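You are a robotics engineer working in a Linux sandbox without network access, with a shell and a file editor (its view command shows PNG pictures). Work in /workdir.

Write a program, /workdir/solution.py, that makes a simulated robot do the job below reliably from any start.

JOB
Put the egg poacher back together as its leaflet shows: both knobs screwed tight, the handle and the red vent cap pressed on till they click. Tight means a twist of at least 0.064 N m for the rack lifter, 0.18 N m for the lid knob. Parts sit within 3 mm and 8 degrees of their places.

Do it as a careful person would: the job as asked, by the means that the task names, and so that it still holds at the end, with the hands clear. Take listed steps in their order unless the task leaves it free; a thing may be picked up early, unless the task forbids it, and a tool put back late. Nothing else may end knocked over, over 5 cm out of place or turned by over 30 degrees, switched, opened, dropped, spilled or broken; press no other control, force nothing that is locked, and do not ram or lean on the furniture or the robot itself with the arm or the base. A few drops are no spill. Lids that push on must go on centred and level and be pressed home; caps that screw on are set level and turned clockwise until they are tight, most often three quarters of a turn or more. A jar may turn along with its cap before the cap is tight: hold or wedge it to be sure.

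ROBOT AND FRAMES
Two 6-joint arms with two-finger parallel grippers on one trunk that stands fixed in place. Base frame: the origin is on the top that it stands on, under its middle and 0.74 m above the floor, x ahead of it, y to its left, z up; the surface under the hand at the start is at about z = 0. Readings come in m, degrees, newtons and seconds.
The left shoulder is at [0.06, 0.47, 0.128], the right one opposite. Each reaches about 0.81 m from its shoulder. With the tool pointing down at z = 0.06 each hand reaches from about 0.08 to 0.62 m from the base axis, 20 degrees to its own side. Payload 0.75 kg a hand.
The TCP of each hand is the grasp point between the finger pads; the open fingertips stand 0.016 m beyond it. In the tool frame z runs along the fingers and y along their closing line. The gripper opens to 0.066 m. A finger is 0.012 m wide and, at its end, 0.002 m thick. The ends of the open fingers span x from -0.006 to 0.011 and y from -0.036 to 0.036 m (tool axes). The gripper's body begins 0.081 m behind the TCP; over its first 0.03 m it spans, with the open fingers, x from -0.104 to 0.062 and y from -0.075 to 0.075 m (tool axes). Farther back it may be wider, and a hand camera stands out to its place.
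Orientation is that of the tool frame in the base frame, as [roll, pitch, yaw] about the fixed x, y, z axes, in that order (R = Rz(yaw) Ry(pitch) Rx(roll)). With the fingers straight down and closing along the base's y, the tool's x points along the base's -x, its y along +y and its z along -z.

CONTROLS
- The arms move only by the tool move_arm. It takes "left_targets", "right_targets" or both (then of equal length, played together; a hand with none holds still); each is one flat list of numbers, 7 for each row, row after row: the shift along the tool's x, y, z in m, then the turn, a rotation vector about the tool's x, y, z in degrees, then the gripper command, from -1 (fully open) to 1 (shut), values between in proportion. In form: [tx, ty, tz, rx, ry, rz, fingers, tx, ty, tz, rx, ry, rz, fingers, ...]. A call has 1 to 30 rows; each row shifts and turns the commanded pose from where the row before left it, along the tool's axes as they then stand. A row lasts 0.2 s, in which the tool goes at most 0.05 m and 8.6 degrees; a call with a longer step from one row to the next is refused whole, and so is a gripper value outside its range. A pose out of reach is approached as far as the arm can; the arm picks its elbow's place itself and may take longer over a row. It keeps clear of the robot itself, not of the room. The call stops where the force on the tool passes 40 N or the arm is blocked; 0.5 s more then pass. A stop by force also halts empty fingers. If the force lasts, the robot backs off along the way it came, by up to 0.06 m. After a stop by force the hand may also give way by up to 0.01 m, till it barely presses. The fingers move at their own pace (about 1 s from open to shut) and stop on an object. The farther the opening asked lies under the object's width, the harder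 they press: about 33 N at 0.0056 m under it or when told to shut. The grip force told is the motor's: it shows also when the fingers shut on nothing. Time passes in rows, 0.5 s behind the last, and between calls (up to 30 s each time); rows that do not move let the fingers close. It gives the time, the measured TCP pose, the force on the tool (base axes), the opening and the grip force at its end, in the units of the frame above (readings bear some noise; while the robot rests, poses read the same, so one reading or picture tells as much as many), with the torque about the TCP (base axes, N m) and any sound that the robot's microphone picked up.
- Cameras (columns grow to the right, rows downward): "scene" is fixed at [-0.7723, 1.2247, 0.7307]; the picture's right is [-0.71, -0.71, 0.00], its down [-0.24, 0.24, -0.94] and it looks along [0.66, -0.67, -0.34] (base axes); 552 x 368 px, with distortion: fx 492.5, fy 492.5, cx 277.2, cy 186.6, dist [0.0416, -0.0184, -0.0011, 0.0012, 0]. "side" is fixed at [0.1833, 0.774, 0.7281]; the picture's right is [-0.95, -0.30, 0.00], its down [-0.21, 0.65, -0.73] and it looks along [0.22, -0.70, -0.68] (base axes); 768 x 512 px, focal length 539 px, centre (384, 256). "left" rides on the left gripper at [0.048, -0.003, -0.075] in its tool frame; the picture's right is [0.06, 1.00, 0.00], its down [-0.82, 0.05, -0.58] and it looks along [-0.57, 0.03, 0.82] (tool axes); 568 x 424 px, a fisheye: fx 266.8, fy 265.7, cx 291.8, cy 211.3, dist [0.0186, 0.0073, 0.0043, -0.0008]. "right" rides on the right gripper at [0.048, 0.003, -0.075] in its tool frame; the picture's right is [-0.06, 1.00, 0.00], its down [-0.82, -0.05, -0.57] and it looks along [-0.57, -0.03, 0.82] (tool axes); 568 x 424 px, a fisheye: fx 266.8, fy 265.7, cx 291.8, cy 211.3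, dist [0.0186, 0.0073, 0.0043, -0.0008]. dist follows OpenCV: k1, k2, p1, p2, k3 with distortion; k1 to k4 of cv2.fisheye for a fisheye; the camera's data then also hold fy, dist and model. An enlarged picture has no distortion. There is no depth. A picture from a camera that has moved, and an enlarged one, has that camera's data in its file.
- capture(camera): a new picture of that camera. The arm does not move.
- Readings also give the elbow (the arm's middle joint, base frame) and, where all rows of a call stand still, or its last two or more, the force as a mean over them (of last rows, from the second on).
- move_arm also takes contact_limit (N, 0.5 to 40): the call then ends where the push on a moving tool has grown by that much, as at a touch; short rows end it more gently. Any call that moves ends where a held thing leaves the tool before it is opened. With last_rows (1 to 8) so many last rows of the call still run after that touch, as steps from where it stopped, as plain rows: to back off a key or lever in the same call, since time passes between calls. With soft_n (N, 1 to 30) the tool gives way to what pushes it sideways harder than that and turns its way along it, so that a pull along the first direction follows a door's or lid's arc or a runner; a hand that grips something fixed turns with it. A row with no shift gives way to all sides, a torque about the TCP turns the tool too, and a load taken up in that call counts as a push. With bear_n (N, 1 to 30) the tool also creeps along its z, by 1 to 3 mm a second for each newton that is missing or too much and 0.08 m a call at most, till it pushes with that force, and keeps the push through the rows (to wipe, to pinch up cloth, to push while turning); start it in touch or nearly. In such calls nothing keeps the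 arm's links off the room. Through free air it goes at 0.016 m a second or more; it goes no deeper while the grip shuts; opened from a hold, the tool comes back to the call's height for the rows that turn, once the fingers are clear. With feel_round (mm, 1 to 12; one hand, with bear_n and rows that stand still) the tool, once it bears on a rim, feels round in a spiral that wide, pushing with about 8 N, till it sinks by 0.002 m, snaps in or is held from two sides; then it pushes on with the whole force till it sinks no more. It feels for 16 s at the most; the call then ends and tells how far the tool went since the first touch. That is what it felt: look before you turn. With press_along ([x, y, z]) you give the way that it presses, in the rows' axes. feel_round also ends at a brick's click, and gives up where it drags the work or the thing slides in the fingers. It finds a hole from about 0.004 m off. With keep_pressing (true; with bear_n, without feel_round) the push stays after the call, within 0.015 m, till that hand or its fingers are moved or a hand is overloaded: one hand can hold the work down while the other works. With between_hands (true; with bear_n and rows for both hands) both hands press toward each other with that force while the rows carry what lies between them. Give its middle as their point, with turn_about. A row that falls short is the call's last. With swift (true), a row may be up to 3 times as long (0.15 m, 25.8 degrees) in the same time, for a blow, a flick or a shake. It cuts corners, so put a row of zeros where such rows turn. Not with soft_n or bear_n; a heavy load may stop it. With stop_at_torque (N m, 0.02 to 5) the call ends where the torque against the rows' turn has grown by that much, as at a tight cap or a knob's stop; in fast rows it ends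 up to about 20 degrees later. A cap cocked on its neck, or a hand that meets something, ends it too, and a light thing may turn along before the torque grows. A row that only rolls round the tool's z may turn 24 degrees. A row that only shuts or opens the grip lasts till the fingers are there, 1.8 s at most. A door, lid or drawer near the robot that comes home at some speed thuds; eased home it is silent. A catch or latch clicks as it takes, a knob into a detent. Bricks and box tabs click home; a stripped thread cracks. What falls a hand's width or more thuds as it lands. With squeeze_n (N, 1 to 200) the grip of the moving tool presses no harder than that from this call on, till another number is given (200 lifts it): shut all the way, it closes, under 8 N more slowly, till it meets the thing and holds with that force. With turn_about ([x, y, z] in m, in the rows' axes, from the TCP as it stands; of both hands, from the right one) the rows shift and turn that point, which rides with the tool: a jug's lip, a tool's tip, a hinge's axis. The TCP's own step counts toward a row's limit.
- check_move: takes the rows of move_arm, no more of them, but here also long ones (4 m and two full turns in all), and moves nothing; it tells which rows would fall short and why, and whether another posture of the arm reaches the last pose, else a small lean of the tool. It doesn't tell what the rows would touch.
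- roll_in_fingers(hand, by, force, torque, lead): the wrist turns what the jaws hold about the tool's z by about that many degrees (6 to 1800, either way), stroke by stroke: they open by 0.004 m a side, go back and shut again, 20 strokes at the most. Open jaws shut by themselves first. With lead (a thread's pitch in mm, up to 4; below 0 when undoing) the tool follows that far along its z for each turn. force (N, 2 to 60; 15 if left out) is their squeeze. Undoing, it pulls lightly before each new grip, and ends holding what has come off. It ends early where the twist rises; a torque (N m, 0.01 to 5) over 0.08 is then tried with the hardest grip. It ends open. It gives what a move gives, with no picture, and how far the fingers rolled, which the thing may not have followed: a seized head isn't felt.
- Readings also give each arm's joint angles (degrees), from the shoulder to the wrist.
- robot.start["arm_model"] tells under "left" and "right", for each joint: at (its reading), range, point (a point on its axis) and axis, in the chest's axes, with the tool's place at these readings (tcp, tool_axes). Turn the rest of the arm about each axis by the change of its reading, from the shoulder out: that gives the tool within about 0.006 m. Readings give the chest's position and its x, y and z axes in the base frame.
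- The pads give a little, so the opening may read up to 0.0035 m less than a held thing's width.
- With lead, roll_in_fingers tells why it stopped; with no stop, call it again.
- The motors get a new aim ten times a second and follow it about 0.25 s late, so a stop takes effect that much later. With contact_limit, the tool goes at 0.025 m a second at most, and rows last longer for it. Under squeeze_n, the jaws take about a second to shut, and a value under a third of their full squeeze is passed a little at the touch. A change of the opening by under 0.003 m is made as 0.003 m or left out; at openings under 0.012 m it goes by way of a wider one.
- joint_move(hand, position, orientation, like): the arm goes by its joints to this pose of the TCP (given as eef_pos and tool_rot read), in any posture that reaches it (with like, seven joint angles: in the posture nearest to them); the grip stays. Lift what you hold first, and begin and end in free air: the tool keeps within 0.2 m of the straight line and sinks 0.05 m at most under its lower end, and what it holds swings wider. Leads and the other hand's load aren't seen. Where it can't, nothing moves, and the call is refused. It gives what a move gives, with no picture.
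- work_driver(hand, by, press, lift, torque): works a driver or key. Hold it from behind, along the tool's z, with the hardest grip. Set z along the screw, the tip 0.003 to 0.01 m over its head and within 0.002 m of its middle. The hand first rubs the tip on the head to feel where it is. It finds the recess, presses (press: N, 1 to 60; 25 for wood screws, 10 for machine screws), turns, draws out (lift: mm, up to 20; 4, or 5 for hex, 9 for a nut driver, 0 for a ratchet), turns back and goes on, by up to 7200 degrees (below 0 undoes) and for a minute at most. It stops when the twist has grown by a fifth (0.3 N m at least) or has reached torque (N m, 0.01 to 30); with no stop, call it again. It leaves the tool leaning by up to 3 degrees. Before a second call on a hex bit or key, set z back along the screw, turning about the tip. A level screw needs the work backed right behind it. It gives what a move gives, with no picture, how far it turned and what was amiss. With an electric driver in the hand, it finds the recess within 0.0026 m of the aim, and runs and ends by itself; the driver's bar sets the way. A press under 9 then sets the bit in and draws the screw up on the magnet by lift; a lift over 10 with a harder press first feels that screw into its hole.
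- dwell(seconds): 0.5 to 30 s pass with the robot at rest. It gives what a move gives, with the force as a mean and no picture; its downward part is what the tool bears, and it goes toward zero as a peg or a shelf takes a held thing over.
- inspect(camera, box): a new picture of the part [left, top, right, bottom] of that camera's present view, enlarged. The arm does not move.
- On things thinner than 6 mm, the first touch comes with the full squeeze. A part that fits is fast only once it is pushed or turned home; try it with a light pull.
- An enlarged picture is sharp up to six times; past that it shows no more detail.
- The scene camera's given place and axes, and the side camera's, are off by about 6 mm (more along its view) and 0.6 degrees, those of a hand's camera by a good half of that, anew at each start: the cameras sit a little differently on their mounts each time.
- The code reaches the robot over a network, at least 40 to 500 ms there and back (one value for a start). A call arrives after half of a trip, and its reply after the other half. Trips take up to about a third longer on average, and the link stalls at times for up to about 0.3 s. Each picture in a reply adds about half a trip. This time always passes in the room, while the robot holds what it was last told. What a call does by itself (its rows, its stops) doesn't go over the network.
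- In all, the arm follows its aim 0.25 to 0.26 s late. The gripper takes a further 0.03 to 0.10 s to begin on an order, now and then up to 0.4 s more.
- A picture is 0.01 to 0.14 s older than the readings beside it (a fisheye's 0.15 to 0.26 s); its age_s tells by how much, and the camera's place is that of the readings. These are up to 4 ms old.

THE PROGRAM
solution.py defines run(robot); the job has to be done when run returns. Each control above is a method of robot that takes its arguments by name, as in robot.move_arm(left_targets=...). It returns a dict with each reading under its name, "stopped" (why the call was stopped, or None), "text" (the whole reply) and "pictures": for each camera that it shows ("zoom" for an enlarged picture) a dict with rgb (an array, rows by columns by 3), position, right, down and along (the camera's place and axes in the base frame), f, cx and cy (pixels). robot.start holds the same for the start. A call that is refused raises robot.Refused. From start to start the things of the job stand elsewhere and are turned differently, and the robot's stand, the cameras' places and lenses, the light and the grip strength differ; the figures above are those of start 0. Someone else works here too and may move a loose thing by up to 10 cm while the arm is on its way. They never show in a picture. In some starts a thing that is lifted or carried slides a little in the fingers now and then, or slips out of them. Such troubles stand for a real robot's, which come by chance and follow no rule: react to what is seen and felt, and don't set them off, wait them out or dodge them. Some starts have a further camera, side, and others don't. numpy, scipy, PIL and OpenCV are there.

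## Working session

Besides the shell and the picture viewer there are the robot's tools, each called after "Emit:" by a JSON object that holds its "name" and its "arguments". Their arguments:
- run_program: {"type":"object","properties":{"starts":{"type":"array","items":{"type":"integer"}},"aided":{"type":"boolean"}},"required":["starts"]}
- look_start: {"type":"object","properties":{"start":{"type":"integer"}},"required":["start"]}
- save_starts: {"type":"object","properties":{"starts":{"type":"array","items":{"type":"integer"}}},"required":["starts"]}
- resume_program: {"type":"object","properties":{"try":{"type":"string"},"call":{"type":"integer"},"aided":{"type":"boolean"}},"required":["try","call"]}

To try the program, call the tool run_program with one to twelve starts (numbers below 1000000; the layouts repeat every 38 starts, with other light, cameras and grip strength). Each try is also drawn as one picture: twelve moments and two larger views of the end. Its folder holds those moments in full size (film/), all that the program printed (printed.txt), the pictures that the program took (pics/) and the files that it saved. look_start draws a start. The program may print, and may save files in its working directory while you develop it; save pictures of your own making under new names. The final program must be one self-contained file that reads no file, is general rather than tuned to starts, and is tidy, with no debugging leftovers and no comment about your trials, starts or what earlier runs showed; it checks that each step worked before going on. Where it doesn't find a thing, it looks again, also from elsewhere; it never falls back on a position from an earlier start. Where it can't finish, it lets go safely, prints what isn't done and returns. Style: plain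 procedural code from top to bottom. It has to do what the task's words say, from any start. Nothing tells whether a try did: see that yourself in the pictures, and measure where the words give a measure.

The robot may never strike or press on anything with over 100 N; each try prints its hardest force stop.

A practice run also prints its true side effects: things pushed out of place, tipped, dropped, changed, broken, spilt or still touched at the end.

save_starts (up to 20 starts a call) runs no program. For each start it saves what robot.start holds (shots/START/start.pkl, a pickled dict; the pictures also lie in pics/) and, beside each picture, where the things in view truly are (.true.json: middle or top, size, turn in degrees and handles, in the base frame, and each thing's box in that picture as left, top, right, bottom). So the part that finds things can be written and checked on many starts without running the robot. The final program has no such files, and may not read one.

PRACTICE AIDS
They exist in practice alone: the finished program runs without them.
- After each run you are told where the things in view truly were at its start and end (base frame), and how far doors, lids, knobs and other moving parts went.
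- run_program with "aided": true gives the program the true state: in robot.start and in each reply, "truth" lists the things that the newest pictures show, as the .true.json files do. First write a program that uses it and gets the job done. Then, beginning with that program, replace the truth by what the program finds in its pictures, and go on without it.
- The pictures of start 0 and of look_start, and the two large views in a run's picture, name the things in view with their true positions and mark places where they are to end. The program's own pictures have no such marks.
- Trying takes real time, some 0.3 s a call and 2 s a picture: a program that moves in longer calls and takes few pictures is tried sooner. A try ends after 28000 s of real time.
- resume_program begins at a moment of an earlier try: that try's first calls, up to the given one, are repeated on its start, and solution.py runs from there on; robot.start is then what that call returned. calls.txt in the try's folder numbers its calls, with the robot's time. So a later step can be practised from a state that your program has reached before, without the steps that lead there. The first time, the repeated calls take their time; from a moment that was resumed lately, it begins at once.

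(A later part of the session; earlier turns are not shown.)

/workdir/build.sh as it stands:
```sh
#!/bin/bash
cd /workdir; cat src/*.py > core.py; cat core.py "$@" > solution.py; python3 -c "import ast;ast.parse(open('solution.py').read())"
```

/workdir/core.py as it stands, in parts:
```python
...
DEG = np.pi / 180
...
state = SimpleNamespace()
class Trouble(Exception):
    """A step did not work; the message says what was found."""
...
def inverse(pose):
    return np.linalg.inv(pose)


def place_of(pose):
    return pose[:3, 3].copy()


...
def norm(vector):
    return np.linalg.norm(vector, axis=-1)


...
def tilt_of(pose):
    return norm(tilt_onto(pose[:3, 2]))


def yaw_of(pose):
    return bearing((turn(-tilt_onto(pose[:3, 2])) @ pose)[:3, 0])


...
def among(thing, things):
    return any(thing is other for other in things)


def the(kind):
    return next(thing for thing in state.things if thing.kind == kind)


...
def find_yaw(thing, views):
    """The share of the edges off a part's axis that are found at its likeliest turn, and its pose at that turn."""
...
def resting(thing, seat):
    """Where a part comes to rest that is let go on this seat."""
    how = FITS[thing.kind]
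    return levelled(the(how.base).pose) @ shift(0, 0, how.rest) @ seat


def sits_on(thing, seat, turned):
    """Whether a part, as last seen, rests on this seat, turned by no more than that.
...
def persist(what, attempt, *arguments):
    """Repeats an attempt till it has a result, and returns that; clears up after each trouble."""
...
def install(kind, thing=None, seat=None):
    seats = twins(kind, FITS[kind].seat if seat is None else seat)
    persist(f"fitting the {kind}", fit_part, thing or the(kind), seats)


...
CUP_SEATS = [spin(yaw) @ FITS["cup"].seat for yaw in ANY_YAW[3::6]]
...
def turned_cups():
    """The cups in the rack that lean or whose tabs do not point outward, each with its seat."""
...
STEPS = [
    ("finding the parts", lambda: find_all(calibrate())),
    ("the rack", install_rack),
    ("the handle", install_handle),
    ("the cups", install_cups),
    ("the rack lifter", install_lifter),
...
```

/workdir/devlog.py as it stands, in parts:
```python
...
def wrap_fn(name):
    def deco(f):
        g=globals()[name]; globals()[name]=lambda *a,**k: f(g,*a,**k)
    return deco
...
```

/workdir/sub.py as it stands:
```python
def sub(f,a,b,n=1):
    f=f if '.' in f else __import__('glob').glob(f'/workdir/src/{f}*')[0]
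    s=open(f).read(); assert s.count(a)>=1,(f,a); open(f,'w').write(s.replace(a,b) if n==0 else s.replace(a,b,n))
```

```bash
cd /workdir && ./py - <<'EOF'
from sub import sub
sub('70', '''        miss = inverse(resting(cup, seat)) @ find_yaw(cup, views)[1]
        cup.pose, cup.base = pose, the("rack")
        if abs(yaw_of(miss)) > 4.5 * DEG or tilt_of(miss) > 2.8 * DEG:
            turned.append((cup, seat))
''', '''        cup.pose = find_yaw(cup, views)[1]
        if not sits_on(cup, seat, 4.5 * DEG):
            turned.append((cup, seat))
        cup.pose, cup.base = pose, the("rack")
''')
sub('70', '''    """Screws the lifter on; cups that have crept round in their holes meanwhile are set in anew."""
    screw_on("lifter")
    for cup, seat in turned_cups():
        cup.base = None
        install("cup", cup, seat)
''', '''    """Screws the lifter on; cups that have crept in their holes are set in anew, till none has to be taken out."""
    screw_on("lifter")
    for _ in range(6):
        state.taken_from = None
        for cup, seat in turned_cups():
            cup.base = None
            install("cup", cup, seat)
        if state.taken_from is None:
            return
        persist("squaring the rack", square_up, the("lifter"))
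    raise Trouble("the cups do not stay in their places")
''')
EOF
cat > tmp/t91.py <<'EOF'

# development only: every cup is re-seated once
RESUME=('062_start88',5,6)
_once=[]; _first=[1]
@wrap_fn('turned_cups')
def _(g):
    r=g()
    if _first:
        _first.clear(); r=[(c,min(CUP_SEATS,key=lambda s:norm(place_of(resting(c,s))-place_of(c.pose)))) for c in state.things if c.kind=='cup']; _once.extend(c for c,_ in r)
    return r
@wrap_fn('sits_on')
def _(g,thing,seat,turned):
    r=g(thing,seat,turned)
    if among(thing,_once): _once[:]=[c for c in _once if c is not thing]; return False
    return r
screw_on=lambda kind:None
STEPS[5]=('again',install_lifter)
EOF
./build.sh devlog.py tmp/t91.py; grep "CHECKPOINT 5" runs/062_start8[89]/log.txt runs/062_start9[02]/log.txt
```

```text
runs/062_start88/log.txt:[908] CHECKPOINT 5 call 721
runs/062_start89/log.txt:[847] CHECKPOINT 5 call 695
runs/062_start90/log.txt:[940] CHECKPOINT 5 call 753
runs/062_start92/log.txt:[1144] CHECKPOINT 5 call 716
```

Emit:
{"name": "resume_program", "arguments": {"try": "062_start88", "call": 721, "aided": true}}

```text
start 88: the program ran to its end; ended at 1275 s after 330 calls; force stops 0; side effects: none; picture: runs/069_start88/film.png
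truly, at the start (base frame, m): poacher pan middle [0.405, -0.001, 0.041], turned -90.0 degrees; poacher rack middle [0.275, -0.25, 0.022], turned -90.0 degrees; poaching cup middle [0.234, 0.361, 0.034], turned 117.0 degrees; poaching cup middle [0.202, 0.233, 0.034], turned -15.0 degrees; poaching cup middle [0.235, 0.111, 0.034], turned -65.0 degrees; poaching cup middle [0.115, 0.109, 0.022], turned -154.0 degrees; poacher lid middle [0.41, 0.25, 0.032], turned -90.0 degrees; finger guard middle [0.205, -0.08, 0.016], turned -90.0 degrees; rack lifter middle [0.436, -0.291, 0.024], turned -175.0 degrees; lid knob middle [0.434, -0.159, 0.027], turned -133.0 degrees; vent cap middle [0.402, 0.385, 0.02], turned -56.0 degrees; poacher handle middle [0.503, -0.309, 0.021], turned -91.0 degrees; poacher board middle [0.35, 0.015, 0.006], turned -90.0 degrees; grease filter leaflet middle [0.644, -0.205, 0.133], turned -90.0 degrees; egg poacher leaflet middle [0.644, 0.235, 0.133], turned -90.0 degrees
truly, at the end (base frame, m): poacher pan middle [0.368, -0.045, 0.041], turned -93.0 degrees; poacher rack middle [0.367, -0.028, 0.05], turned -93.0 degrees; poaching cup middle [0.332, 0.011, 0.047], turned 41.0 degrees; poaching cup middle [0.403, 0.006, 0.047], turned -49.0 degrees; poaching cup middle [0.328, -0.063, 0.047], turned 130.0 degrees; poaching cup middle [0.4, -0.067, 0.047], turned -142.0 degrees; poacher lid middle [0.41, 0.25, 0.032], turned -90.0 degrees; finger guard middle [0.205, -0.08, 0.016], turned -90.0 degrees; rack lifter middle [0.367, -0.028, 0.061], turned -148.0 degrees; lid knob middle [0.434, -0.159, 0.027], turned -133.0 degrees; vent cap middle [0.402, 0.385, 0.02], turned -56.0 degrees; poacher handle middle [0.358, -0.207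, 0.057], turned -93.0 degrees; egg poacher leaflet middle [0.644, 0.235, 0.133], turned -90.0 degrees; grease filter leaflet middle [0.644, -0.205, 0.133], turned -90.0 degrees; poacher board middle [0.35, 0.015, 0.006], turned -90.0 degrees
The egg poacher is put together.
```

```bash
cd /workdir && d=$(ls -d runs/*_start88 | tail -1); echo $d; grep -E "PICK|TURNED|TROUBLE|sits_on|stroke|exam handle" $d/log.txt | cut -c1-130
```

```text
runs/069_start88
[919]    sits_on cup True [1.3 0.1 0.4] tilt[ 0.1 -0.5] yaw-1.7
[919]    sits_on cup True [ 2.5 -0.4  1.8] tilt[-0.1  0.2] yaw2.1
[919]    sits_on cup True [-1.  -0.4  2.7] tilt[-0.5  0.3] yaw-3.8
[919]    sits_on cup True [-0.1 -0.7  2. ] tilt[-1.5  1.2] yaw0.2
[919] TURNED 0
[943]    sits_on cup True [ 0.3 -0.4  1.5] tilt[ 0.  -0.1] yaw-1.9
[943] PICK cup right cost 40.4 w0.003 [436.6 -84.5  74.3] tilt[-0.  -0.1] yaw38.7v => [437.4 -83.2  72.8] tilt[-0.  -0.1] yaw40.6v
[995]    sits_on cup True [0.6 0.5 0.7] tilt[0.3 0. ] yaw-0.6
[1018]    sits_on cup True [ 2.1 -0.1 -0.1] tilt[0.1 0. ] yaw4.7
[1018] PICK cup right cost 41.3 w0.003 [313.3 -77.9  73.6] tilt[-0.  -0.1] yaw133.5v => [313.6 -74.5  73.7] tilt[ 0. -0.] yaw128.8
[1078]    sits_on cup True [1.9 1.3 0.3] tilt[0.4 0.2] yaw-1.3
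[1099]    sits_on cup True [1.  1.4 1.9] tilt[-0.1 -0.1] yaw-1.7
[1099] PICK cup left cost 43.0 w0.003 [435.6  23.8  75. ] tilt[-15.6 -12.6] yaw-51.3v => [435.2  22.8  73.2] tilt[-15.2 -13.1] yaw
[1161]    sits_on cup True [-0.   3.5  0.7] tilt[-0.  -0.4] yaw0.1
[1183]    sits_on cup False [0.8 0.2 1.7] tilt[-0.1  0. ] yaw6.0
[1183] PICK cup left cost 16.3 w0.003 [313.8  24.8  73.9] tilt[ 0.1 -0.1] yaw-133.4v => [316.8  27.   72.1] tilt[-0. -0.] yaw-139.
[1229]    sits_on cup True [1.9 0.6 0.3] tilt[-0.4 -0.1] yaw1.7
[1254] #54 exam handle True 0.86 key 0.94 [ 3.8 -1.6  0.4] -> [ 360.9 -203.8   48.8] tilt[-0.  0.] yaw-93.1 true[-3 -3 -1] t0
[1266]    sits_on cup True [-0.8 -1.4  0.4] tilt[-0.1 -0.5] yaw-2.8
[1266]    sits_on cup True [2.5 0.5 2.2] tilt[-0.   0.6] yaw-0.8
[1266]    sits_on cup True [-2.8  2.4  2.2] tilt[-0.8  0. ] yaw1.3
[1266]    sits_on cup True [2.  1.4 1.8] tilt[0.8 1.2] yaw-0.7
[1266] TURNED 0
```

```bash
cd /workdir && ./build.sh && cp core.py tmp/sol_final_d.py && awk 'length>120' solution.py | wc -l
```

```text
0
```

Emit:
{"name": "run_program", "arguments": {"starts": [170,171,172,173,174,175,176,177,178,179,180,181], "aided": false}}

```text
start 170: the program ran to its end; ended at 1304 s after 1058 calls; force stops 0; side effects: none; picture: runs/070_start170/film.png
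truly, at the start (base frame, m): poacher pan middle [0.405, -0.001, 0.041], turned -90.0 degrees; poacher rack middle [0.303, -0.265, 0.022], turned -89.0 degrees; poaching cup middle [0.158, 0.341, 0.028], turned 102.0 degrees; poaching cup middle [0.235, 0.213, 0.034], turned -125.0 degrees; poaching cup middle [0.113, 0.037, 0.022], turned 177.0 degrees; poaching cup middle [0.235, 0.009, 0.034], turned -100.0 degrees; poacher lid middle [0.41, 0.25, 0.032], turned -90.0 degrees; finger guard middle [0.205, -0.08, 0.016], turned -90.0 degrees; rack lifter middle [0.277, -0.133, 0.024], turned 132.0 degrees; lid knob middle [0.461, -0.169, 0.027], turned 47.0 degrees; vent cap middle [0.272, 0.414, 0.02], turned -153.0 degrees; poacher handle middle [0.467, -0.297, 0.021], turned -61.0 degrees; poacher board middle [0.35, 0.015, 0.006], turned -90.0 degrees; grease filter leaflet middle [0.644, -0.205, 0.133], turned -90.0 degrees; egg poacher leaflet middle [0.644, 0.235, 0.133], turned -90.0 degrees
truly, at the end (base frame, m): poacher pan middle [0.371, -0.039, 0.041], turned -90.0 degrees; poacher rack middle [0.371, -0.021, 0.05], turned -89.0 degrees; poaching cup middle [0.334, 0.014, 0.047], turned 48.0 degrees; poaching cup middle [0.405, 0.015, 0.047], turned -42.0 degrees; poaching cup middle [0.334, -0.058, 0.047], turned 136.0 degrees; poaching cup middle [0.408, -0.057, 0.047], turned -136.0 degrees; poacher lid middle [0.37, -0.022, 0.084], turned -88.0 degrees; finger guard middle [0.369, -0.023, 0.09], turned -94.0 degrees; rack lifter middle [0.371, -0.021, 0.061], turned 136.0 degrees; lid knob middle [0.37, -0.022, 0.108], turned 43.0 degrees; vent cap middle [0.416, -0.021, 0.096], turned -107.0 degrees; poacher handle middle [0.371, -0.202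, 0.057], turned -90.0 degrees; grease filter leaflet middle [0.644, -0.205, 0.133], turned -90.0 degrees; egg poacher leaflet middle [0.644, 0.235, 0.133], turned -90.0 degrees
The egg poacher is put together.

start 171: the program ran to its end; ended at 314 s after 165 calls; force stops 0; side effects: none; picture: runs/070_start171/film.png
truly, at the start (base frame, m): poacher pan middle [0.409, -0.012, 0.041], turned -90.0 degrees; poacher rack middle [0.279, -0.261, 0.022], turned -90.0 degrees; poaching cup middle [0.179, 0.308, 0.034], turned -155.0 degrees; poaching cup middle [0.239, 0.202, 0.034], turned -125.0 degrees; poaching cup middle [0.239, 0.1, 0.034], turned -65.0 degrees; poaching cup middle [0.239, -0.002, 0.034], turned -100.0 degrees; poacher lid middle [0.414, 0.239, 0.032], turned -90.0 degrees; finger guard middle [0.103, 0.093, 0.004], turned -160.0 degrees; rack lifter middle [0.242, -0.123, 0.024], turned -78.0 degrees; lid knob middle [0.426, -0.241, 0.027], turned 96.0 degrees; vent cap middle [0.312, 0.439, 0.02], turned 46.0 degrees; poacher handle middle [0.484, -0.271, 0.021], turned -90.0 degrees; poacher board middle [0.354, 0.004, 0.006], turned -90.0 degrees; grease filter leaflet middle [0.644, -0.205, 0.133], turned -90.0 degrees; egg poacher leaflet middle [0.644, 0.235, 0.133], turned -90.0 degrees
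truly, at the end (base frame, m): poacher pan middle [0.409, -0.012, 0.041], turned -90.0 degrees; poacher rack middle [0.279, -0.261, 0.022], turned -90.0 degrees; poaching cup middle [0.179, 0.308, 0.034], turned -155.0 degrees; poaching cup middle [0.239, 0.202, 0.034], turned -125.0 degrees; poaching cup middle [0.239, 0.1, 0.034], turned -65.0 degrees; poaching cup middle [0.239, -0.002, 0.034], turned -100.0 degrees; poacher lid middle [0.414, 0.239, 0.032], turned -90.0 degrees; finger guard middle [0.103, 0.093, 0.004], turned -160.0 degrees; rack lifter middle [0.242, -0.123, 0.024], turned -78.0 degrees; lid knob middle [0.426, -0.241, 0.027], turned 96.0 degrees; vent cap middle [0.312, 0.439, 0.02], turned 46.0 degrees; poacher handle middle [0.484, -0.271, 0.021], turned -90.0 degrees; egg poacher leaflet middle [0.644, 0.235, 0.133], turned -90.0 degrees; grease filter leaflet middle [0.644, -0.205, 0.133], turned -90.0 degrees; poacher board middle [0.354, 0.004, 0.006], turned -90.0 degrees
fitting the rack: the rack is no longer where it was
fitting the rack: the rack is no longer where it was
fitting the rack: the rack is no longer where it was
fitting the rack: the rack is no longer where it was
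fitting the rack: the rack is no longer where it was
Stopped: fitting the rack could not be done. Not done: the rack, the handle, the cups, the rack lifter, the lid, the vent cap, the finger guard, the lid knob.

start 172: the program ran to its end; ended at 1686 s after 1112 calls; force stops 0; side effects: none; picture: runs/070_start172/film.png
truly, at the start (base frame, m): poacher pan middle [0.405, -0.001, 0.041], turned -90.0 degrees; poacher rack middle [0.275, -0.25, 0.022], turned -90.0 degrees; poaching cup middle [0.203, 0.381, 0.034], turned -23.0 degrees; poaching cup middle [0.211, 0.246, 0.034], turned 130.0 degrees; poaching cup middle [0.235, 0.111, 0.034], turned -65.0 degrees; poaching cup middle [0.235, 0.009, 0.034], turned -100.0 degrees; poacher lid middle [0.41, 0.25, 0.032], turned -90.0 degrees; finger guard middle [0.104, 0.046, 0.004], turned -8.0 degrees; rack lifter middle [0.454, -0.27, 0.024], turned -106.0 degrees; lid knob middle [0.42, -0.165, 0.027], turned -67.0 degrees; vent cap middle [0.401, 0.386, 0.02], turned -55.0 degrees; poacher handle middle [0.406, -0.296, 0.021], turned -96.0 degrees; poacher board middle [0.35, 0.015, 0.006], turned -90.0 degrees; grease filter leaflet middle [0.644, -0.205, 0.133], turned -90.0 degrees; egg poacher leaflet middle [0.644, 0.235, 0.133], turned -90.0 degrees
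truly, at the end (base frame, m): poacher pan middle [0.368, -0.049, 0.041], turned -94.0 degrees; poacher rack middle [0.369, -0.032, 0.05], turned -97.0 degrees; poaching cup middle [0.337, 0.009, 0.047], turned 36.0 degrees; poaching cup middle [0.406, -0.001, 0.047], turned -49.0 degrees; poaching cup middle [0.33, -0.064, 0.047], turned 127.0 degrees; poaching cup middle [0.401, -0.073, 0.047], turned -143.0 degrees; poacher lid middle [0.37, -0.032, 0.084], turned -96.0 degrees; finger guard middle [0.369, -0.032, 0.09], turned -74.0 degrees; rack lifter middle [0.369, -0.032, 0.061], turned -79.0 degrees; lid knob middle [0.37, -0.032, 0.108], turned -79.0 degrees; vent cap middle [0.416, -0.037, 0.096], turned -90.0 degrees; poacher handle middle [0.356, -0.212, 0.057], turned -94.0 degrees; egg poacher leaflet middle [0.644, 0.235, 0.133], turned -90.0 degrees; grease filter leaflet middle [0.644, -0.205, 0.133], turned -90.0 degrees; poacher board middle [0.35, 0.015, 0.006], turned -90.0 degrees
The egg poacher is put together.

start 173: the program ran to its end; ended at 1307 s after 984 calls; force stops 0; side effects: none; picture: runs/070_start173/film.png
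truly, at the start (base frame, m): poacher pan middle [0.405, -0.001, 0.041], turned -90.0 degrees; poacher rack middle [0.291, -0.322, 0.022], turned -179.0 degrees; poaching cup middle [0.209, 0.364, 0.034], turned 24.0 degrees; poaching cup middle [0.256, 0.268, 0.034], turned 9.0 degrees; poaching cup middle [0.235, 0.111, 0.034], turned -65.0 degrees; poaching cup middle [0.235, 0.009, 0.034], turned -100.0 degrees; poacher lid middle [0.414, 0.357, 0.032], turned 179.0 degrees; finger guard middle [0.075, 0.067, 0.004], turned 153.0 degrees; rack lifter middle [0.414, -0.302, 0.024], turned 76.0 degrees; lid knob middle [0.49, -0.13, 0.027], turned -90.0 degrees; vent cap middle [0.284, 0.409, 0.02], turned -176.0 degrees; poacher handle middle [0.48, -0.26, 0.021], turned -90.0 degrees; poacher board middle [0.35, 0.015, 0.006], turned -90.0 degrees; egg poacher leaflet middle [0.644, 0.235, 0.133], turned -90.0 degrees; grease filter leaflet middle [0.644, -0.205, 0.133], turned -90.0 degrees
truly, at the end (base frame, m): poacher pan middle [0.375, -0.034, 0.041], turned -92.0 degrees; poacher rack middle [0.376, -0.015, 0.05], turned 178.0 degrees; poaching cup middle [0.341, 0.022, 0.047], turned 42.0 degrees; poaching cup middle [0.412, 0.02, 0.047], turned -52.0 degrees; poaching cup middle [0.338, -0.051, 0.047], turned 130.0 degrees; poaching cup middle [0.412, -0.053, 0.047], turned -140.0 degrees; poacher lid middle [0.377, -0.016, 0.084], turned -92.0 degrees; finger guard middle [0.377, -0.016, 0.09], turned -138.0 degrees; rack lifter middle [0.376, -0.015, 0.061], turned 121.0 degrees; lid knob middle [0.377, -0.016, 0.108], turned -107.0 degrees; vent cap middle [0.423, -0.017, 0.096], turned 65.0 degrees; poacher handle middle [0.367, -0.196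, 0.057], turned -93.0 degrees; egg poacher leaflet middle [0.644, 0.235, 0.133], turned -90.0 degrees; grease filter leaflet middle [0.644, -0.205, 0.133], turned -90.0 degrees; poacher board middle [0.35, 0.015, 0.006], turned -90.0 degrees
The egg poacher is put together.

start 174: the program ran to its end; ended at 1350 s after 1030 calls; force stops 0; side effects: none; picture: runs/070_start174/film.png
truly, at the start (base frame, m): poacher pan middle [0.405, -0.001, 0.041], turned -90.0 degrees; poacher rack middle [0.277, -0.311, 0.022], turned 83.0 degrees; poaching cup middle [0.244, 0.443, 0.034], turned 83.0 degrees; poaching cup middle [0.156, 0.276, 0.028], turned -15.0 degrees; poaching cup middle [0.235, 0.111, 0.034], turned -65.0 degrees; poaching cup middle [0.235, 0.009, 0.034], turned -100.0 degrees; poacher lid middle [0.41, 0.25, 0.032], turned -90.0 degrees; finger guard middle [0.111, -0.018, 0.004], turned -106.0 degrees; rack lifter middle [0.437, -0.301, 0.024], turned 101.0 degrees; lid knob middle [0.49, -0.13, 0.027], turned -90.0 degrees; vent cap middle [0.369, 0.385, 0.02], turned 41.0 degrees; poacher handle middle [0.48, -0.261, 0.021], turned -90.0 degrees; poacher board middle [0.35, 0.015, 0.006], turned -90.0 degrees; grease filter leaflet middle [0.644, -0.205, 0.133], turned -90.0 degrees; egg poacher leaflet middle [0.644, 0.235, 0.133], turned -90.0 degrees
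truly, at the end (base frame, m): poacher pan middle [0.38, -0.028, 0.041], turned -93.0 degrees; poacher rack middle [0.381, -0.01, 0.05], turned 179.0 degrees; poaching cup middle [0.346, 0.026, 0.047], turned 44.0 degrees; poaching cup middle [0.418, 0.025, 0.047], turned -48.0 degrees; poaching cup middle [0.344, -0.047, 0.047], turned 132.0 degrees; poaching cup middle [0.417, -0.048, 0.047], turned -138.0 degrees; poacher lid middle [0.381, -0.011, 0.084], turned -92.0 degrees; finger guard middle [0.381, -0.012, 0.09], turned 163.0 degrees; rack lifter middle [0.381, -0.01, 0.061], turned 128.0 degrees; lid knob middle [0.381, -0.011, 0.108], turned -123.0 degrees; vent cap middle [0.427, -0.012, 0.096], turned 8.0 degrees; poacher handle middle [0.373, -0.191, 0.057], turned -93.0 degrees; grease filter leaflet middle [0.644, -0.205, 0.133], turned -90.0 degrees; egg poacher leaflet middle [0.644, 0.235, 0.133], turned -90.0 degrees
The egg poacher is put together.

start 175: the program ran to its end; ended at 1402 s after 1086 calls; force stops 0; side effects: none; picture: runs/070_start175/film.png
truly, at the start (base frame, m): poacher pan middle [0.405, -0.001, 0.041], turned -90.0 degrees; poacher rack middle [0.288, -0.314, 0.022], turned -65.0 degrees; poaching cup middle [0.188, 0.355, 0.034], turned -40.0 degrees; poaching cup middle [0.161, 0.225, 0.029], turned 37.0 degrees; poaching cup middle [0.235, 0.111, 0.034], turned -65.0 degrees; poaching cup middle [0.235, 0.009, 0.034], turned -100.0 degrees; poacher lid middle [0.41, 0.25, 0.032], turned -90.0 degrees; finger guard middle [0.131, -0.069, 0.004], turned -154.0 degrees; rack lifter middle [0.281, -0.143, 0.024], turned 161.0 degrees; lid knob middle [0.49, -0.13, 0.027], turned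 -90.0 degrees; vent cap middle [0.319, 0.41, 0.02], turned 159.0 degrees; poacher handle middle [0.48, -0.261, 0.021], turned -90.0 degrees; poacher board middle [0.35, 0.015, 0.006], turned -90.0 degrees; egg poacher leaflet middle [0.644, 0.235, 0.133], turned -90.0 degrees; grease filter leaflet middle [0.644, -0.205, 0.133], turned -90.0 degrees
truly, at the end (base frame, m): poacher pan middle [0.386, -0.029, 0.041], turned -94.0 degrees; poacher rack middle [0.387, -0.011, 0.05], turned -93.0 degrees; poaching cup middle [0.353, 0.027, 0.047], turned 41.0 degrees; poaching cup middle [0.425, 0.023, 0.047], turned -46.0 degrees; poaching cup middle [0.349, -0.045, 0.047], turned 131.0 degrees; poaching cup middle [0.422, -0.05, 0.047], turned -138.0 degrees; poacher lid middle [0.387, -0.011, 0.084], turned -94.0 degrees; finger guard middle [0.386, -0.012, 0.09], turned -173.0 degrees; rack lifter middle [0.387, -0.011, 0.061], turned 160.0 degrees; lid knob middle [0.387, -0.011, 0.108], turned -129.0 degrees; vent cap middle [0.432, -0.015, 0.096], turned 171.0 degrees; poacher handle middle [0.373, -0.191, 0.057], turned -95.0 degrees; egg poacher leaflet middle [0.644, 0.235, 0.133], turned -90.0 degrees; grease filter leaflet middle [0.644, -0.205, 0.133], turned -90.0 degrees; poacher board middle [0.35, 0.015, 0.006], turned -90.0 degrees
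fitting the rack: the rack is no longer where it was
The egg poacher is put together.

start 176: the program ran to its end; ended at 1338 s after 1041 calls; force stops 0; side effects: none; picture: runs/070_start176/film.png
truly, at the start (base frame, m): poacher pan middle [0.405, -0.051, 0.041], turned -90.0 degrees; poacher rack middle [0.304, -0.374, 0.022], turned -133.0 degrees; poaching cup middle [0.207, 0.302, 0.034], turned 103.0 degrees; poaching cup middle [0.287, 0.424, 0.028], turned -152.0 degrees; poaching cup middle [0.235, 0.061, 0.034], turned -65.0 degrees; poaching cup middle [0.235, -0.041, 0.034], turned -100.0 degrees; poacher lid middle [0.41, 0.2, 0.032], turned -90.0 degrees; finger guard middle [0.108, -0.087, 0.004], turned 114.0 degrees; rack lifter middle [0.265, -0.16, 0.024], turned -90.0 degrees; lid knob middle [0.49, -0.18, 0.027], turned -90.0 degrees; vent cap middle [0.38, 0.346, 0.02], turned -25.0 degrees; poacher handle middle [0.48, -0.31, 0.021], turned -90.0 degrees; poacher board middle [0.35, -0.035, 0.006], turned -90.0 degrees; grease filter leaflet middle [0.644, -0.255, 0.133], turned -90.0 degrees; egg poacher leaflet middle [0.644, 0.185, 0.133], turned -90.0 degrees
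truly, at the end (base frame, m): poacher pan middle [0.388, -0.058, 0.041], turned -83.0 degrees; poacher rack middle [0.387, -0.04, 0.05], turned -83.0 degrees; poaching cup middle [0.419, -0.001, 0.047], turned -44.0 degrees; poaching cup middle [0.347, -0.008, 0.047], turned 52.0 degrees; poaching cup middle [0.354, -0.081, 0.047], turned 141.0 degrees; poaching cup middle [0.428, -0.072, 0.047], turned -129.0 degrees; poacher lid middle [0.387, -0.04, 0.084], turned -83.0 degrees; finger guard middle [0.386, -0.04, 0.09], turned 75.0 degrees; rack lifter middle [0.387, -0.04, 0.061], turned -95.0 degrees; lid knob middle [0.387, -0.04, 0.108], turned -69.0 degrees; vent cap middle [0.432, -0.035, 0.096], turned -75.0 degrees; poacher handle middle [0.405, -0.22, 0.057], turned -85.0 degrees; grease filter leaflet middle [0.644, -0.255, 0.133], turned -90.0 degrees; egg poacher leaflet middle [0.644, 0.185, 0.133], turned -90.0 degrees; poacher board middle [0.35, -0.035, 0.006], turned -90.0 degrees
The egg poacher is put together.

start 177: the program ran to its end; ended at 1384 s after 1037 calls; force stops 0; side effects: none; picture: runs/070_start177/film.png
truly, at the start (base frame, m): poacher pan middle [0.405, -0.051, 0.041], turned -90.0 degrees; poacher rack middle [0.275, -0.3, 0.022], turned -90.0 degrees; poaching cup middle [0.181, 0.305, 0.034], turned 123.0 degrees; poaching cup middle [0.235, 0.163, 0.034], turned -125.0 degrees; poaching cup middle [0.235, 0.061, 0.034], turned -65.0 degrees; poaching cup middle [0.123, 0.007, 0.022], turned -84.0 degrees; poacher lid middle [0.41, 0.2, 0.032], turned -90.0 degrees; finger guard middle [0.095, 0.115, 0.004], turned 101.0 degrees; rack lifter middle [0.205, -0.18, 0.024], turned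 1.0 degrees; lid knob middle [0.413, -0.235, 0.027], turned 161.0 degrees; vent cap middle [0.359, 0.348, 0.02], turned -75.0 degrees; poacher handle middle [0.457, -0.392, 0.021], turned -143.0 degrees; poacher board middle [0.35, -0.035, 0.006], turned -90.0 degrees; egg poacher leaflet middle [0.644, 0.185, 0.133], turned -90.0 degrees; grease filter leaflet middle [0.644, -0.255, 0.133], turned -90.0 degrees
truly, at the end (base frame, m): poacher pan middle [0.394, -0.05, 0.041], turned -84.0 degrees; poacher rack middle [0.392, -0.032, 0.05], turned -83.0 degrees; poaching cup middle [0.352, -0.001, 0.047], turned 53.0 degrees; poaching cup middle [0.423, 0.008, 0.047], turned -38.0 degrees; poaching cup middle [0.361, -0.073, 0.047], turned 142.0 degrees; poaching cup middle [0.433, -0.064, 0.047], turned -128.0 degrees; poacher lid middle [0.393, -0.032, 0.084], turned -83.0 degrees; finger guard middle [0.393, -0.033, 0.09], turned 149.0 degrees; rack lifter middle [0.392, -0.032, 0.061], turned -9.0 degrees; lid knob middle [0.393, -0.032, 0.108], turned -171.0 degrees; vent cap middle [0.439, -0.027, 0.096], turned -85.0 degrees; poacher handle middle [0.412, -0.212, 0.057], turned -84.0 degrees; grease filter leaflet middle [0.644, -0.255, 0.133], turned -90.0 degrees; egg poacher leaflet middle [0.644, 0.185, 0.133], turned -90.0 degrees; poacher board middle [0.35, -0.035, 0.006], turned -90.0 degrees
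The egg poacher is put together.

start 178: the program ran to its end; ended at 1597 s after 1072 calls; force stops 0; side effects: none; picture: runs/070_start178/film.png
truly, at the start (base frame, m): poacher pan middle [0.405, -0.001, 0.041], turned -90.0 degrees; poacher rack middle [0.326, -0.324, 0.022], turned -90.0 degrees; poaching cup middle [0.249, 0.375, 0.034], turned 121.0 degrees; poaching cup middle [0.235, 0.213, 0.034], turned -125.0 degrees; poaching cup middle [0.123, 0.074, 0.022], turned -176.0 degrees; poaching cup middle [0.235, 0.009, 0.034], turned -100.0 degrees; poacher lid middle [0.41, 0.25, 0.032], turned -90.0 degrees; finger guard middle [0.121, -0.069, 0.004], turned 64.0 degrees; rack lifter middle [0.163, -0.154, 0.012], turned 118.0 degrees; lid knob middle [0.5, -0.247, 0.027], turned 111.0 degrees; vent cap middle [0.279, 0.467, 0.008], turned 55.0 degrees; poacher handle middle [0.348, -0.169, 0.021], turned 6.0 degrees; poacher board middle [0.35, 0.015, 0.006], turned -90.0 degrees; egg poacher leaflet middle [0.644, 0.235, 0.133], turned -90.0 degrees; grease filter leaflet middle [0.644, -0.205, 0.133], turned -90.0 degrees
truly, at the end (base frame, m): poacher pan middle [0.415, -0.07, 0.041], turned -86.0 degrees; poacher rack middle [0.414, -0.052, 0.05], turned -84.0 degrees; poaching cup middle [0.374, -0.021, 0.047], turned 52.0 degrees; poaching cup middle [0.445, -0.013, 0.047], turned -36.0 degrees; poaching cup middle [0.38, -0.093, 0.047], turned 142.0 degrees; poaching cup middle [0.454, -0.086, 0.047], turned -130.0 degrees; poacher lid middle [0.413, -0.053, 0.084], turned -86.0 degrees; finger guard middle [0.413, -0.054, 0.09], turned 48.0 degrees; rack lifter middle [0.414, -0.052, 0.061], turned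 96.0 degrees; lid knob middle [0.413, -0.053, 0.108], turned 145.0 degrees; vent cap middle [0.459, -0.05, 0.096], turned 95.0 degrees; poacher handle middle [0.426, -0.233, 0.057], turned -86.0 degrees; egg poacher leaflet middle [0.644, 0.235, 0.133], turned -90.0 degrees; grease filter leaflet middle [0.644, -0.205, 0.133], turned -90.0 degrees; poacher board middle [0.35, 0.015, 0.006], turned -90.0 degrees
fitting the handle: the pan is no longer where it was
The egg poacher is put together.

start 179: the program ran to its end; ended at 1358 s after 1050 calls; force stops 0; side effects: none; picture: runs/070_start179/film.png
truly, at the start (base frame, m): poacher pan middle [0.405, -0.001, 0.041], turned -90.0 degrees; poacher rack middle [0.275, -0.25, 0.022], turned -90.0 degrees; poaching cup middle [0.138, 0.323, 0.022], turned 127.0 degrees; poaching cup middle [0.235, 0.213, 0.034], turned -125.0 degrees; poaching cup middle [0.121, 0.102, 0.022], turned 36.0 degrees; poaching cup middle [0.235, 0.009, 0.034], turned -100.0 degrees; poacher lid middle [0.41, 0.25, 0.032], turned -90.0 degrees; finger guard middle [0.205, -0.08, 0.016], turned -90.0 degrees; rack lifter middle [0.265, -0.11, 0.024], turned -90.0 degrees; lid knob middle [0.486, -0.207, 0.027], turned -49.0 degrees; vent cap middle [0.439, 0.383, 0.02], turned 109.0 degrees; poacher handle middle [0.422, -0.23, 0.021], turned -98.0 degrees; poacher board middle [0.35, 0.015, 0.006], turned -90.0 degrees; grease filter leaflet middle [0.644, -0.205, 0.133], turned -90.0 degrees; egg poacher leaflet middle [0.644, 0.235, 0.133], turned -90.0 degrees
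truly, at the end (base frame, m): poacher pan middle [0.377, -0.037, 0.041], turned -91.0 degrees; poacher rack middle [0.377, -0.018, 0.05], turned -90.0 degrees; poaching cup middle [0.342, 0.017, 0.047], turned 45.0 degrees; poaching cup middle [0.414, 0.017, 0.047], turned -46.0 degrees; poaching cup middle [0.34, -0.055, 0.047], turned 135.0 degrees; poaching cup middle [0.414, -0.055, 0.047], turned -136.0 degrees; poacher lid middle [0.377, -0.019, 0.084], turned -91.0 degrees; finger guard middle [0.376, -0.02, 0.09], turned -75.0 degrees; rack lifter middle [0.377, -0.018, 0.061], turned -89.0 degrees; lid knob middle [0.377, -0.019, 0.108], turned -36.0 degrees; vent cap middle [0.423, -0.02, 0.096], turned 60.0 degrees; poacher handle middle [0.374, -0.199, 0.057], turned -91.0 degrees; egg poacher leaflet middle [0.644, 0.235, 0.133], turned -90.0 degrees; grease filter leaflet middle [0.644, -0.205, 0.133], turned -90.0 degrees; poacher board middle [0.35, 0.015, 0.006], turned -90.0 degrees
fitting the rack: the rack slipped out of the fingers
The egg poacher is put together.

start 180: the program ran to its end; ended at 1383 s after 1030 calls; force stops 0; side effects: none; picture: runs/070_start180/film.png
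truly, at the start (base frame, m): poacher pan middle [0.405, -0.001, 0.041], turned -90.0 degrees; poacher rack middle [0.275, -0.25, 0.022], turned -90.0 degrees; poaching cup middle [0.181, 0.356, 0.034], turned -70.0 degrees; poaching cup middle [0.235, 0.213, 0.034], turned -125.0 degrees; poaching cup middle [0.235, 0.111, 0.034], turned -65.0 degrees; poaching cup middle [0.121, 0.075, 0.022], turned 99.0 degrees; poacher lid middle [0.41, 0.25, 0.032], turned -90.0 degrees; finger guard middle [0.131, -0.037, 0.004], turned -164.0 degrees; rack lifter middle [0.403, -0.351, 0.024], turned -18.0 degrees; lid knob middle [0.412, -0.207, 0.027], turned -55.0 degrees; vent cap middle [0.385, 0.385, 0.02], turned -12.0 degrees; poacher handle middle [0.481, -0.208, 0.021], turned 104.0 degrees; poacher board middle [0.35, 0.015, 0.006], turned -90.0 degrees; grease filter leaflet middle [0.644, -0.205, 0.133], turned -90.0 degrees; egg poacher leaflet middle [0.644, 0.235, 0.133], turned -90.0 degrees
truly, at the end (base frame, m): poacher pan middle [0.359, -0.018, 0.041], turned -84.0 degrees; poacher rack middle [0.357, -0.002, 0.05], turned -82.0 degrees; poaching cup middle [0.316, 0.03, 0.047], turned 52.0 degrees; poaching cup middle [0.389, 0.04, 0.047], turned -37.0 degrees; poaching cup middle [0.326, -0.041, 0.047], turned 141.0 degrees; poaching cup middle [0.396, -0.031, 0.047], turned -125.0 degrees; poacher lid middle [0.359, 0.0, 0.084], turned -86.0 degrees; finger guard middle [0.358, -0.001, 0.09], turned 164.0 degrees; rack lifter middle [0.357, -0.002, 0.061], turned 18.0 degrees; lid knob middle [0.359, 0.0, 0.108], turned -54.0 degrees; vent cap middle [0.404, 0.003, 0.096], turned -54.0 degrees; poacher handle middle [0.376, -0.18, 0.057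], turned -84.0 degrees; egg poacher leaflet middle [0.644, 0.235, 0.133], turned -90.0 degrees; grease filter leaflet middle [0.644, -0.205, 0.133], turned -90.0 degrees; poacher board middle [0.35, 0.015, 0.006], turned -90.0 degrees
The egg poacher is put together.

start 181: the program ran to its end; ended at 1512 s after 1100 calls; force stops 0; side effects: none; picture: runs/070_start181/film.png
truly, at the start (base frame, m): poacher pan middle [0.405, -0.001, 0.041], turned -90.0 degrees; poacher rack middle [0.276, -0.32, 0.022], turned -70.0 degrees; poaching cup middle [0.177, 0.341, 0.034], turned -11.0 degrees; poaching cup middle [0.235, 0.213, 0.034], turned -125.0 degrees; poaching cup middle [0.235, 0.111, 0.034], turned -65.0 degrees; poaching cup middle [0.116, -0.075, 0.022], turned -20.0 degrees; poacher lid middle [0.41, 0.25, 0.032], turned -90.0 degrees; finger guard middle [0.104, 0.116, 0.004], turned 23.0 degrees; rack lifter middle [0.494, -0.157, 0.024], turned -164.0 degrees; lid knob middle [0.442, -0.227, 0.027], turned 15.0 degrees; vent cap middle [0.359, 0.382, 0.02], turned -90.0 degrees; poacher handle middle [0.46, -0.358, 0.021], turned -86.0 degrees; poacher board middle [0.35, 0.015, 0.006], turned -90.0 degrees; grease filter leaflet middle [0.644, -0.205, 0.133], turned -90.0 degrees; egg poacher leaflet middle [0.644, 0.235, 0.133], turned -90.0 degrees
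truly, at the end (base frame, m): poacher pan middle [0.378, -0.042, 0.041], turned -91.0 degrees; poacher rack middle [0.379, -0.024, 0.05], turned 0.0 degrees; poaching cup middle [0.344, 0.012, 0.047], turned 44.0 degrees; poaching cup middle [0.416, 0.012, 0.047], turned -46.0 degrees; poaching cup middle [0.343, -0.061, 0.047], turned 132.0 degrees; poaching cup middle [0.416, -0.062, 0.047], turned -135.0 degrees; poacher lid middle [0.378, -0.025, 0.084], turned -91.0 degrees; finger guard middle [0.379, -0.026, 0.09], turned -10.0 degrees; rack lifter middle [0.379, -0.024, 0.061], turned -134.0 degrees; lid knob middle [0.378, -0.025, 0.108], turned 22.0 degrees; vent cap middle [0.424, -0.026, 0.096], turned -136.0 degrees; poacher handle middle [0.375, -0.205, 0.057], turned -91.0 degrees; egg poacher leaflet middle [0.644, 0.235, 0.133], turned -90.0 degrees; grease filter leaflet middle [0.644, -0.205, 0.133], turned -90.0 degrees; poacher board middle [0.35, 0.015, 0.006], turned -90.0 degrees
fitting the guard: the guard does not lie in the fingers as it should
The egg poacher is put together.
```

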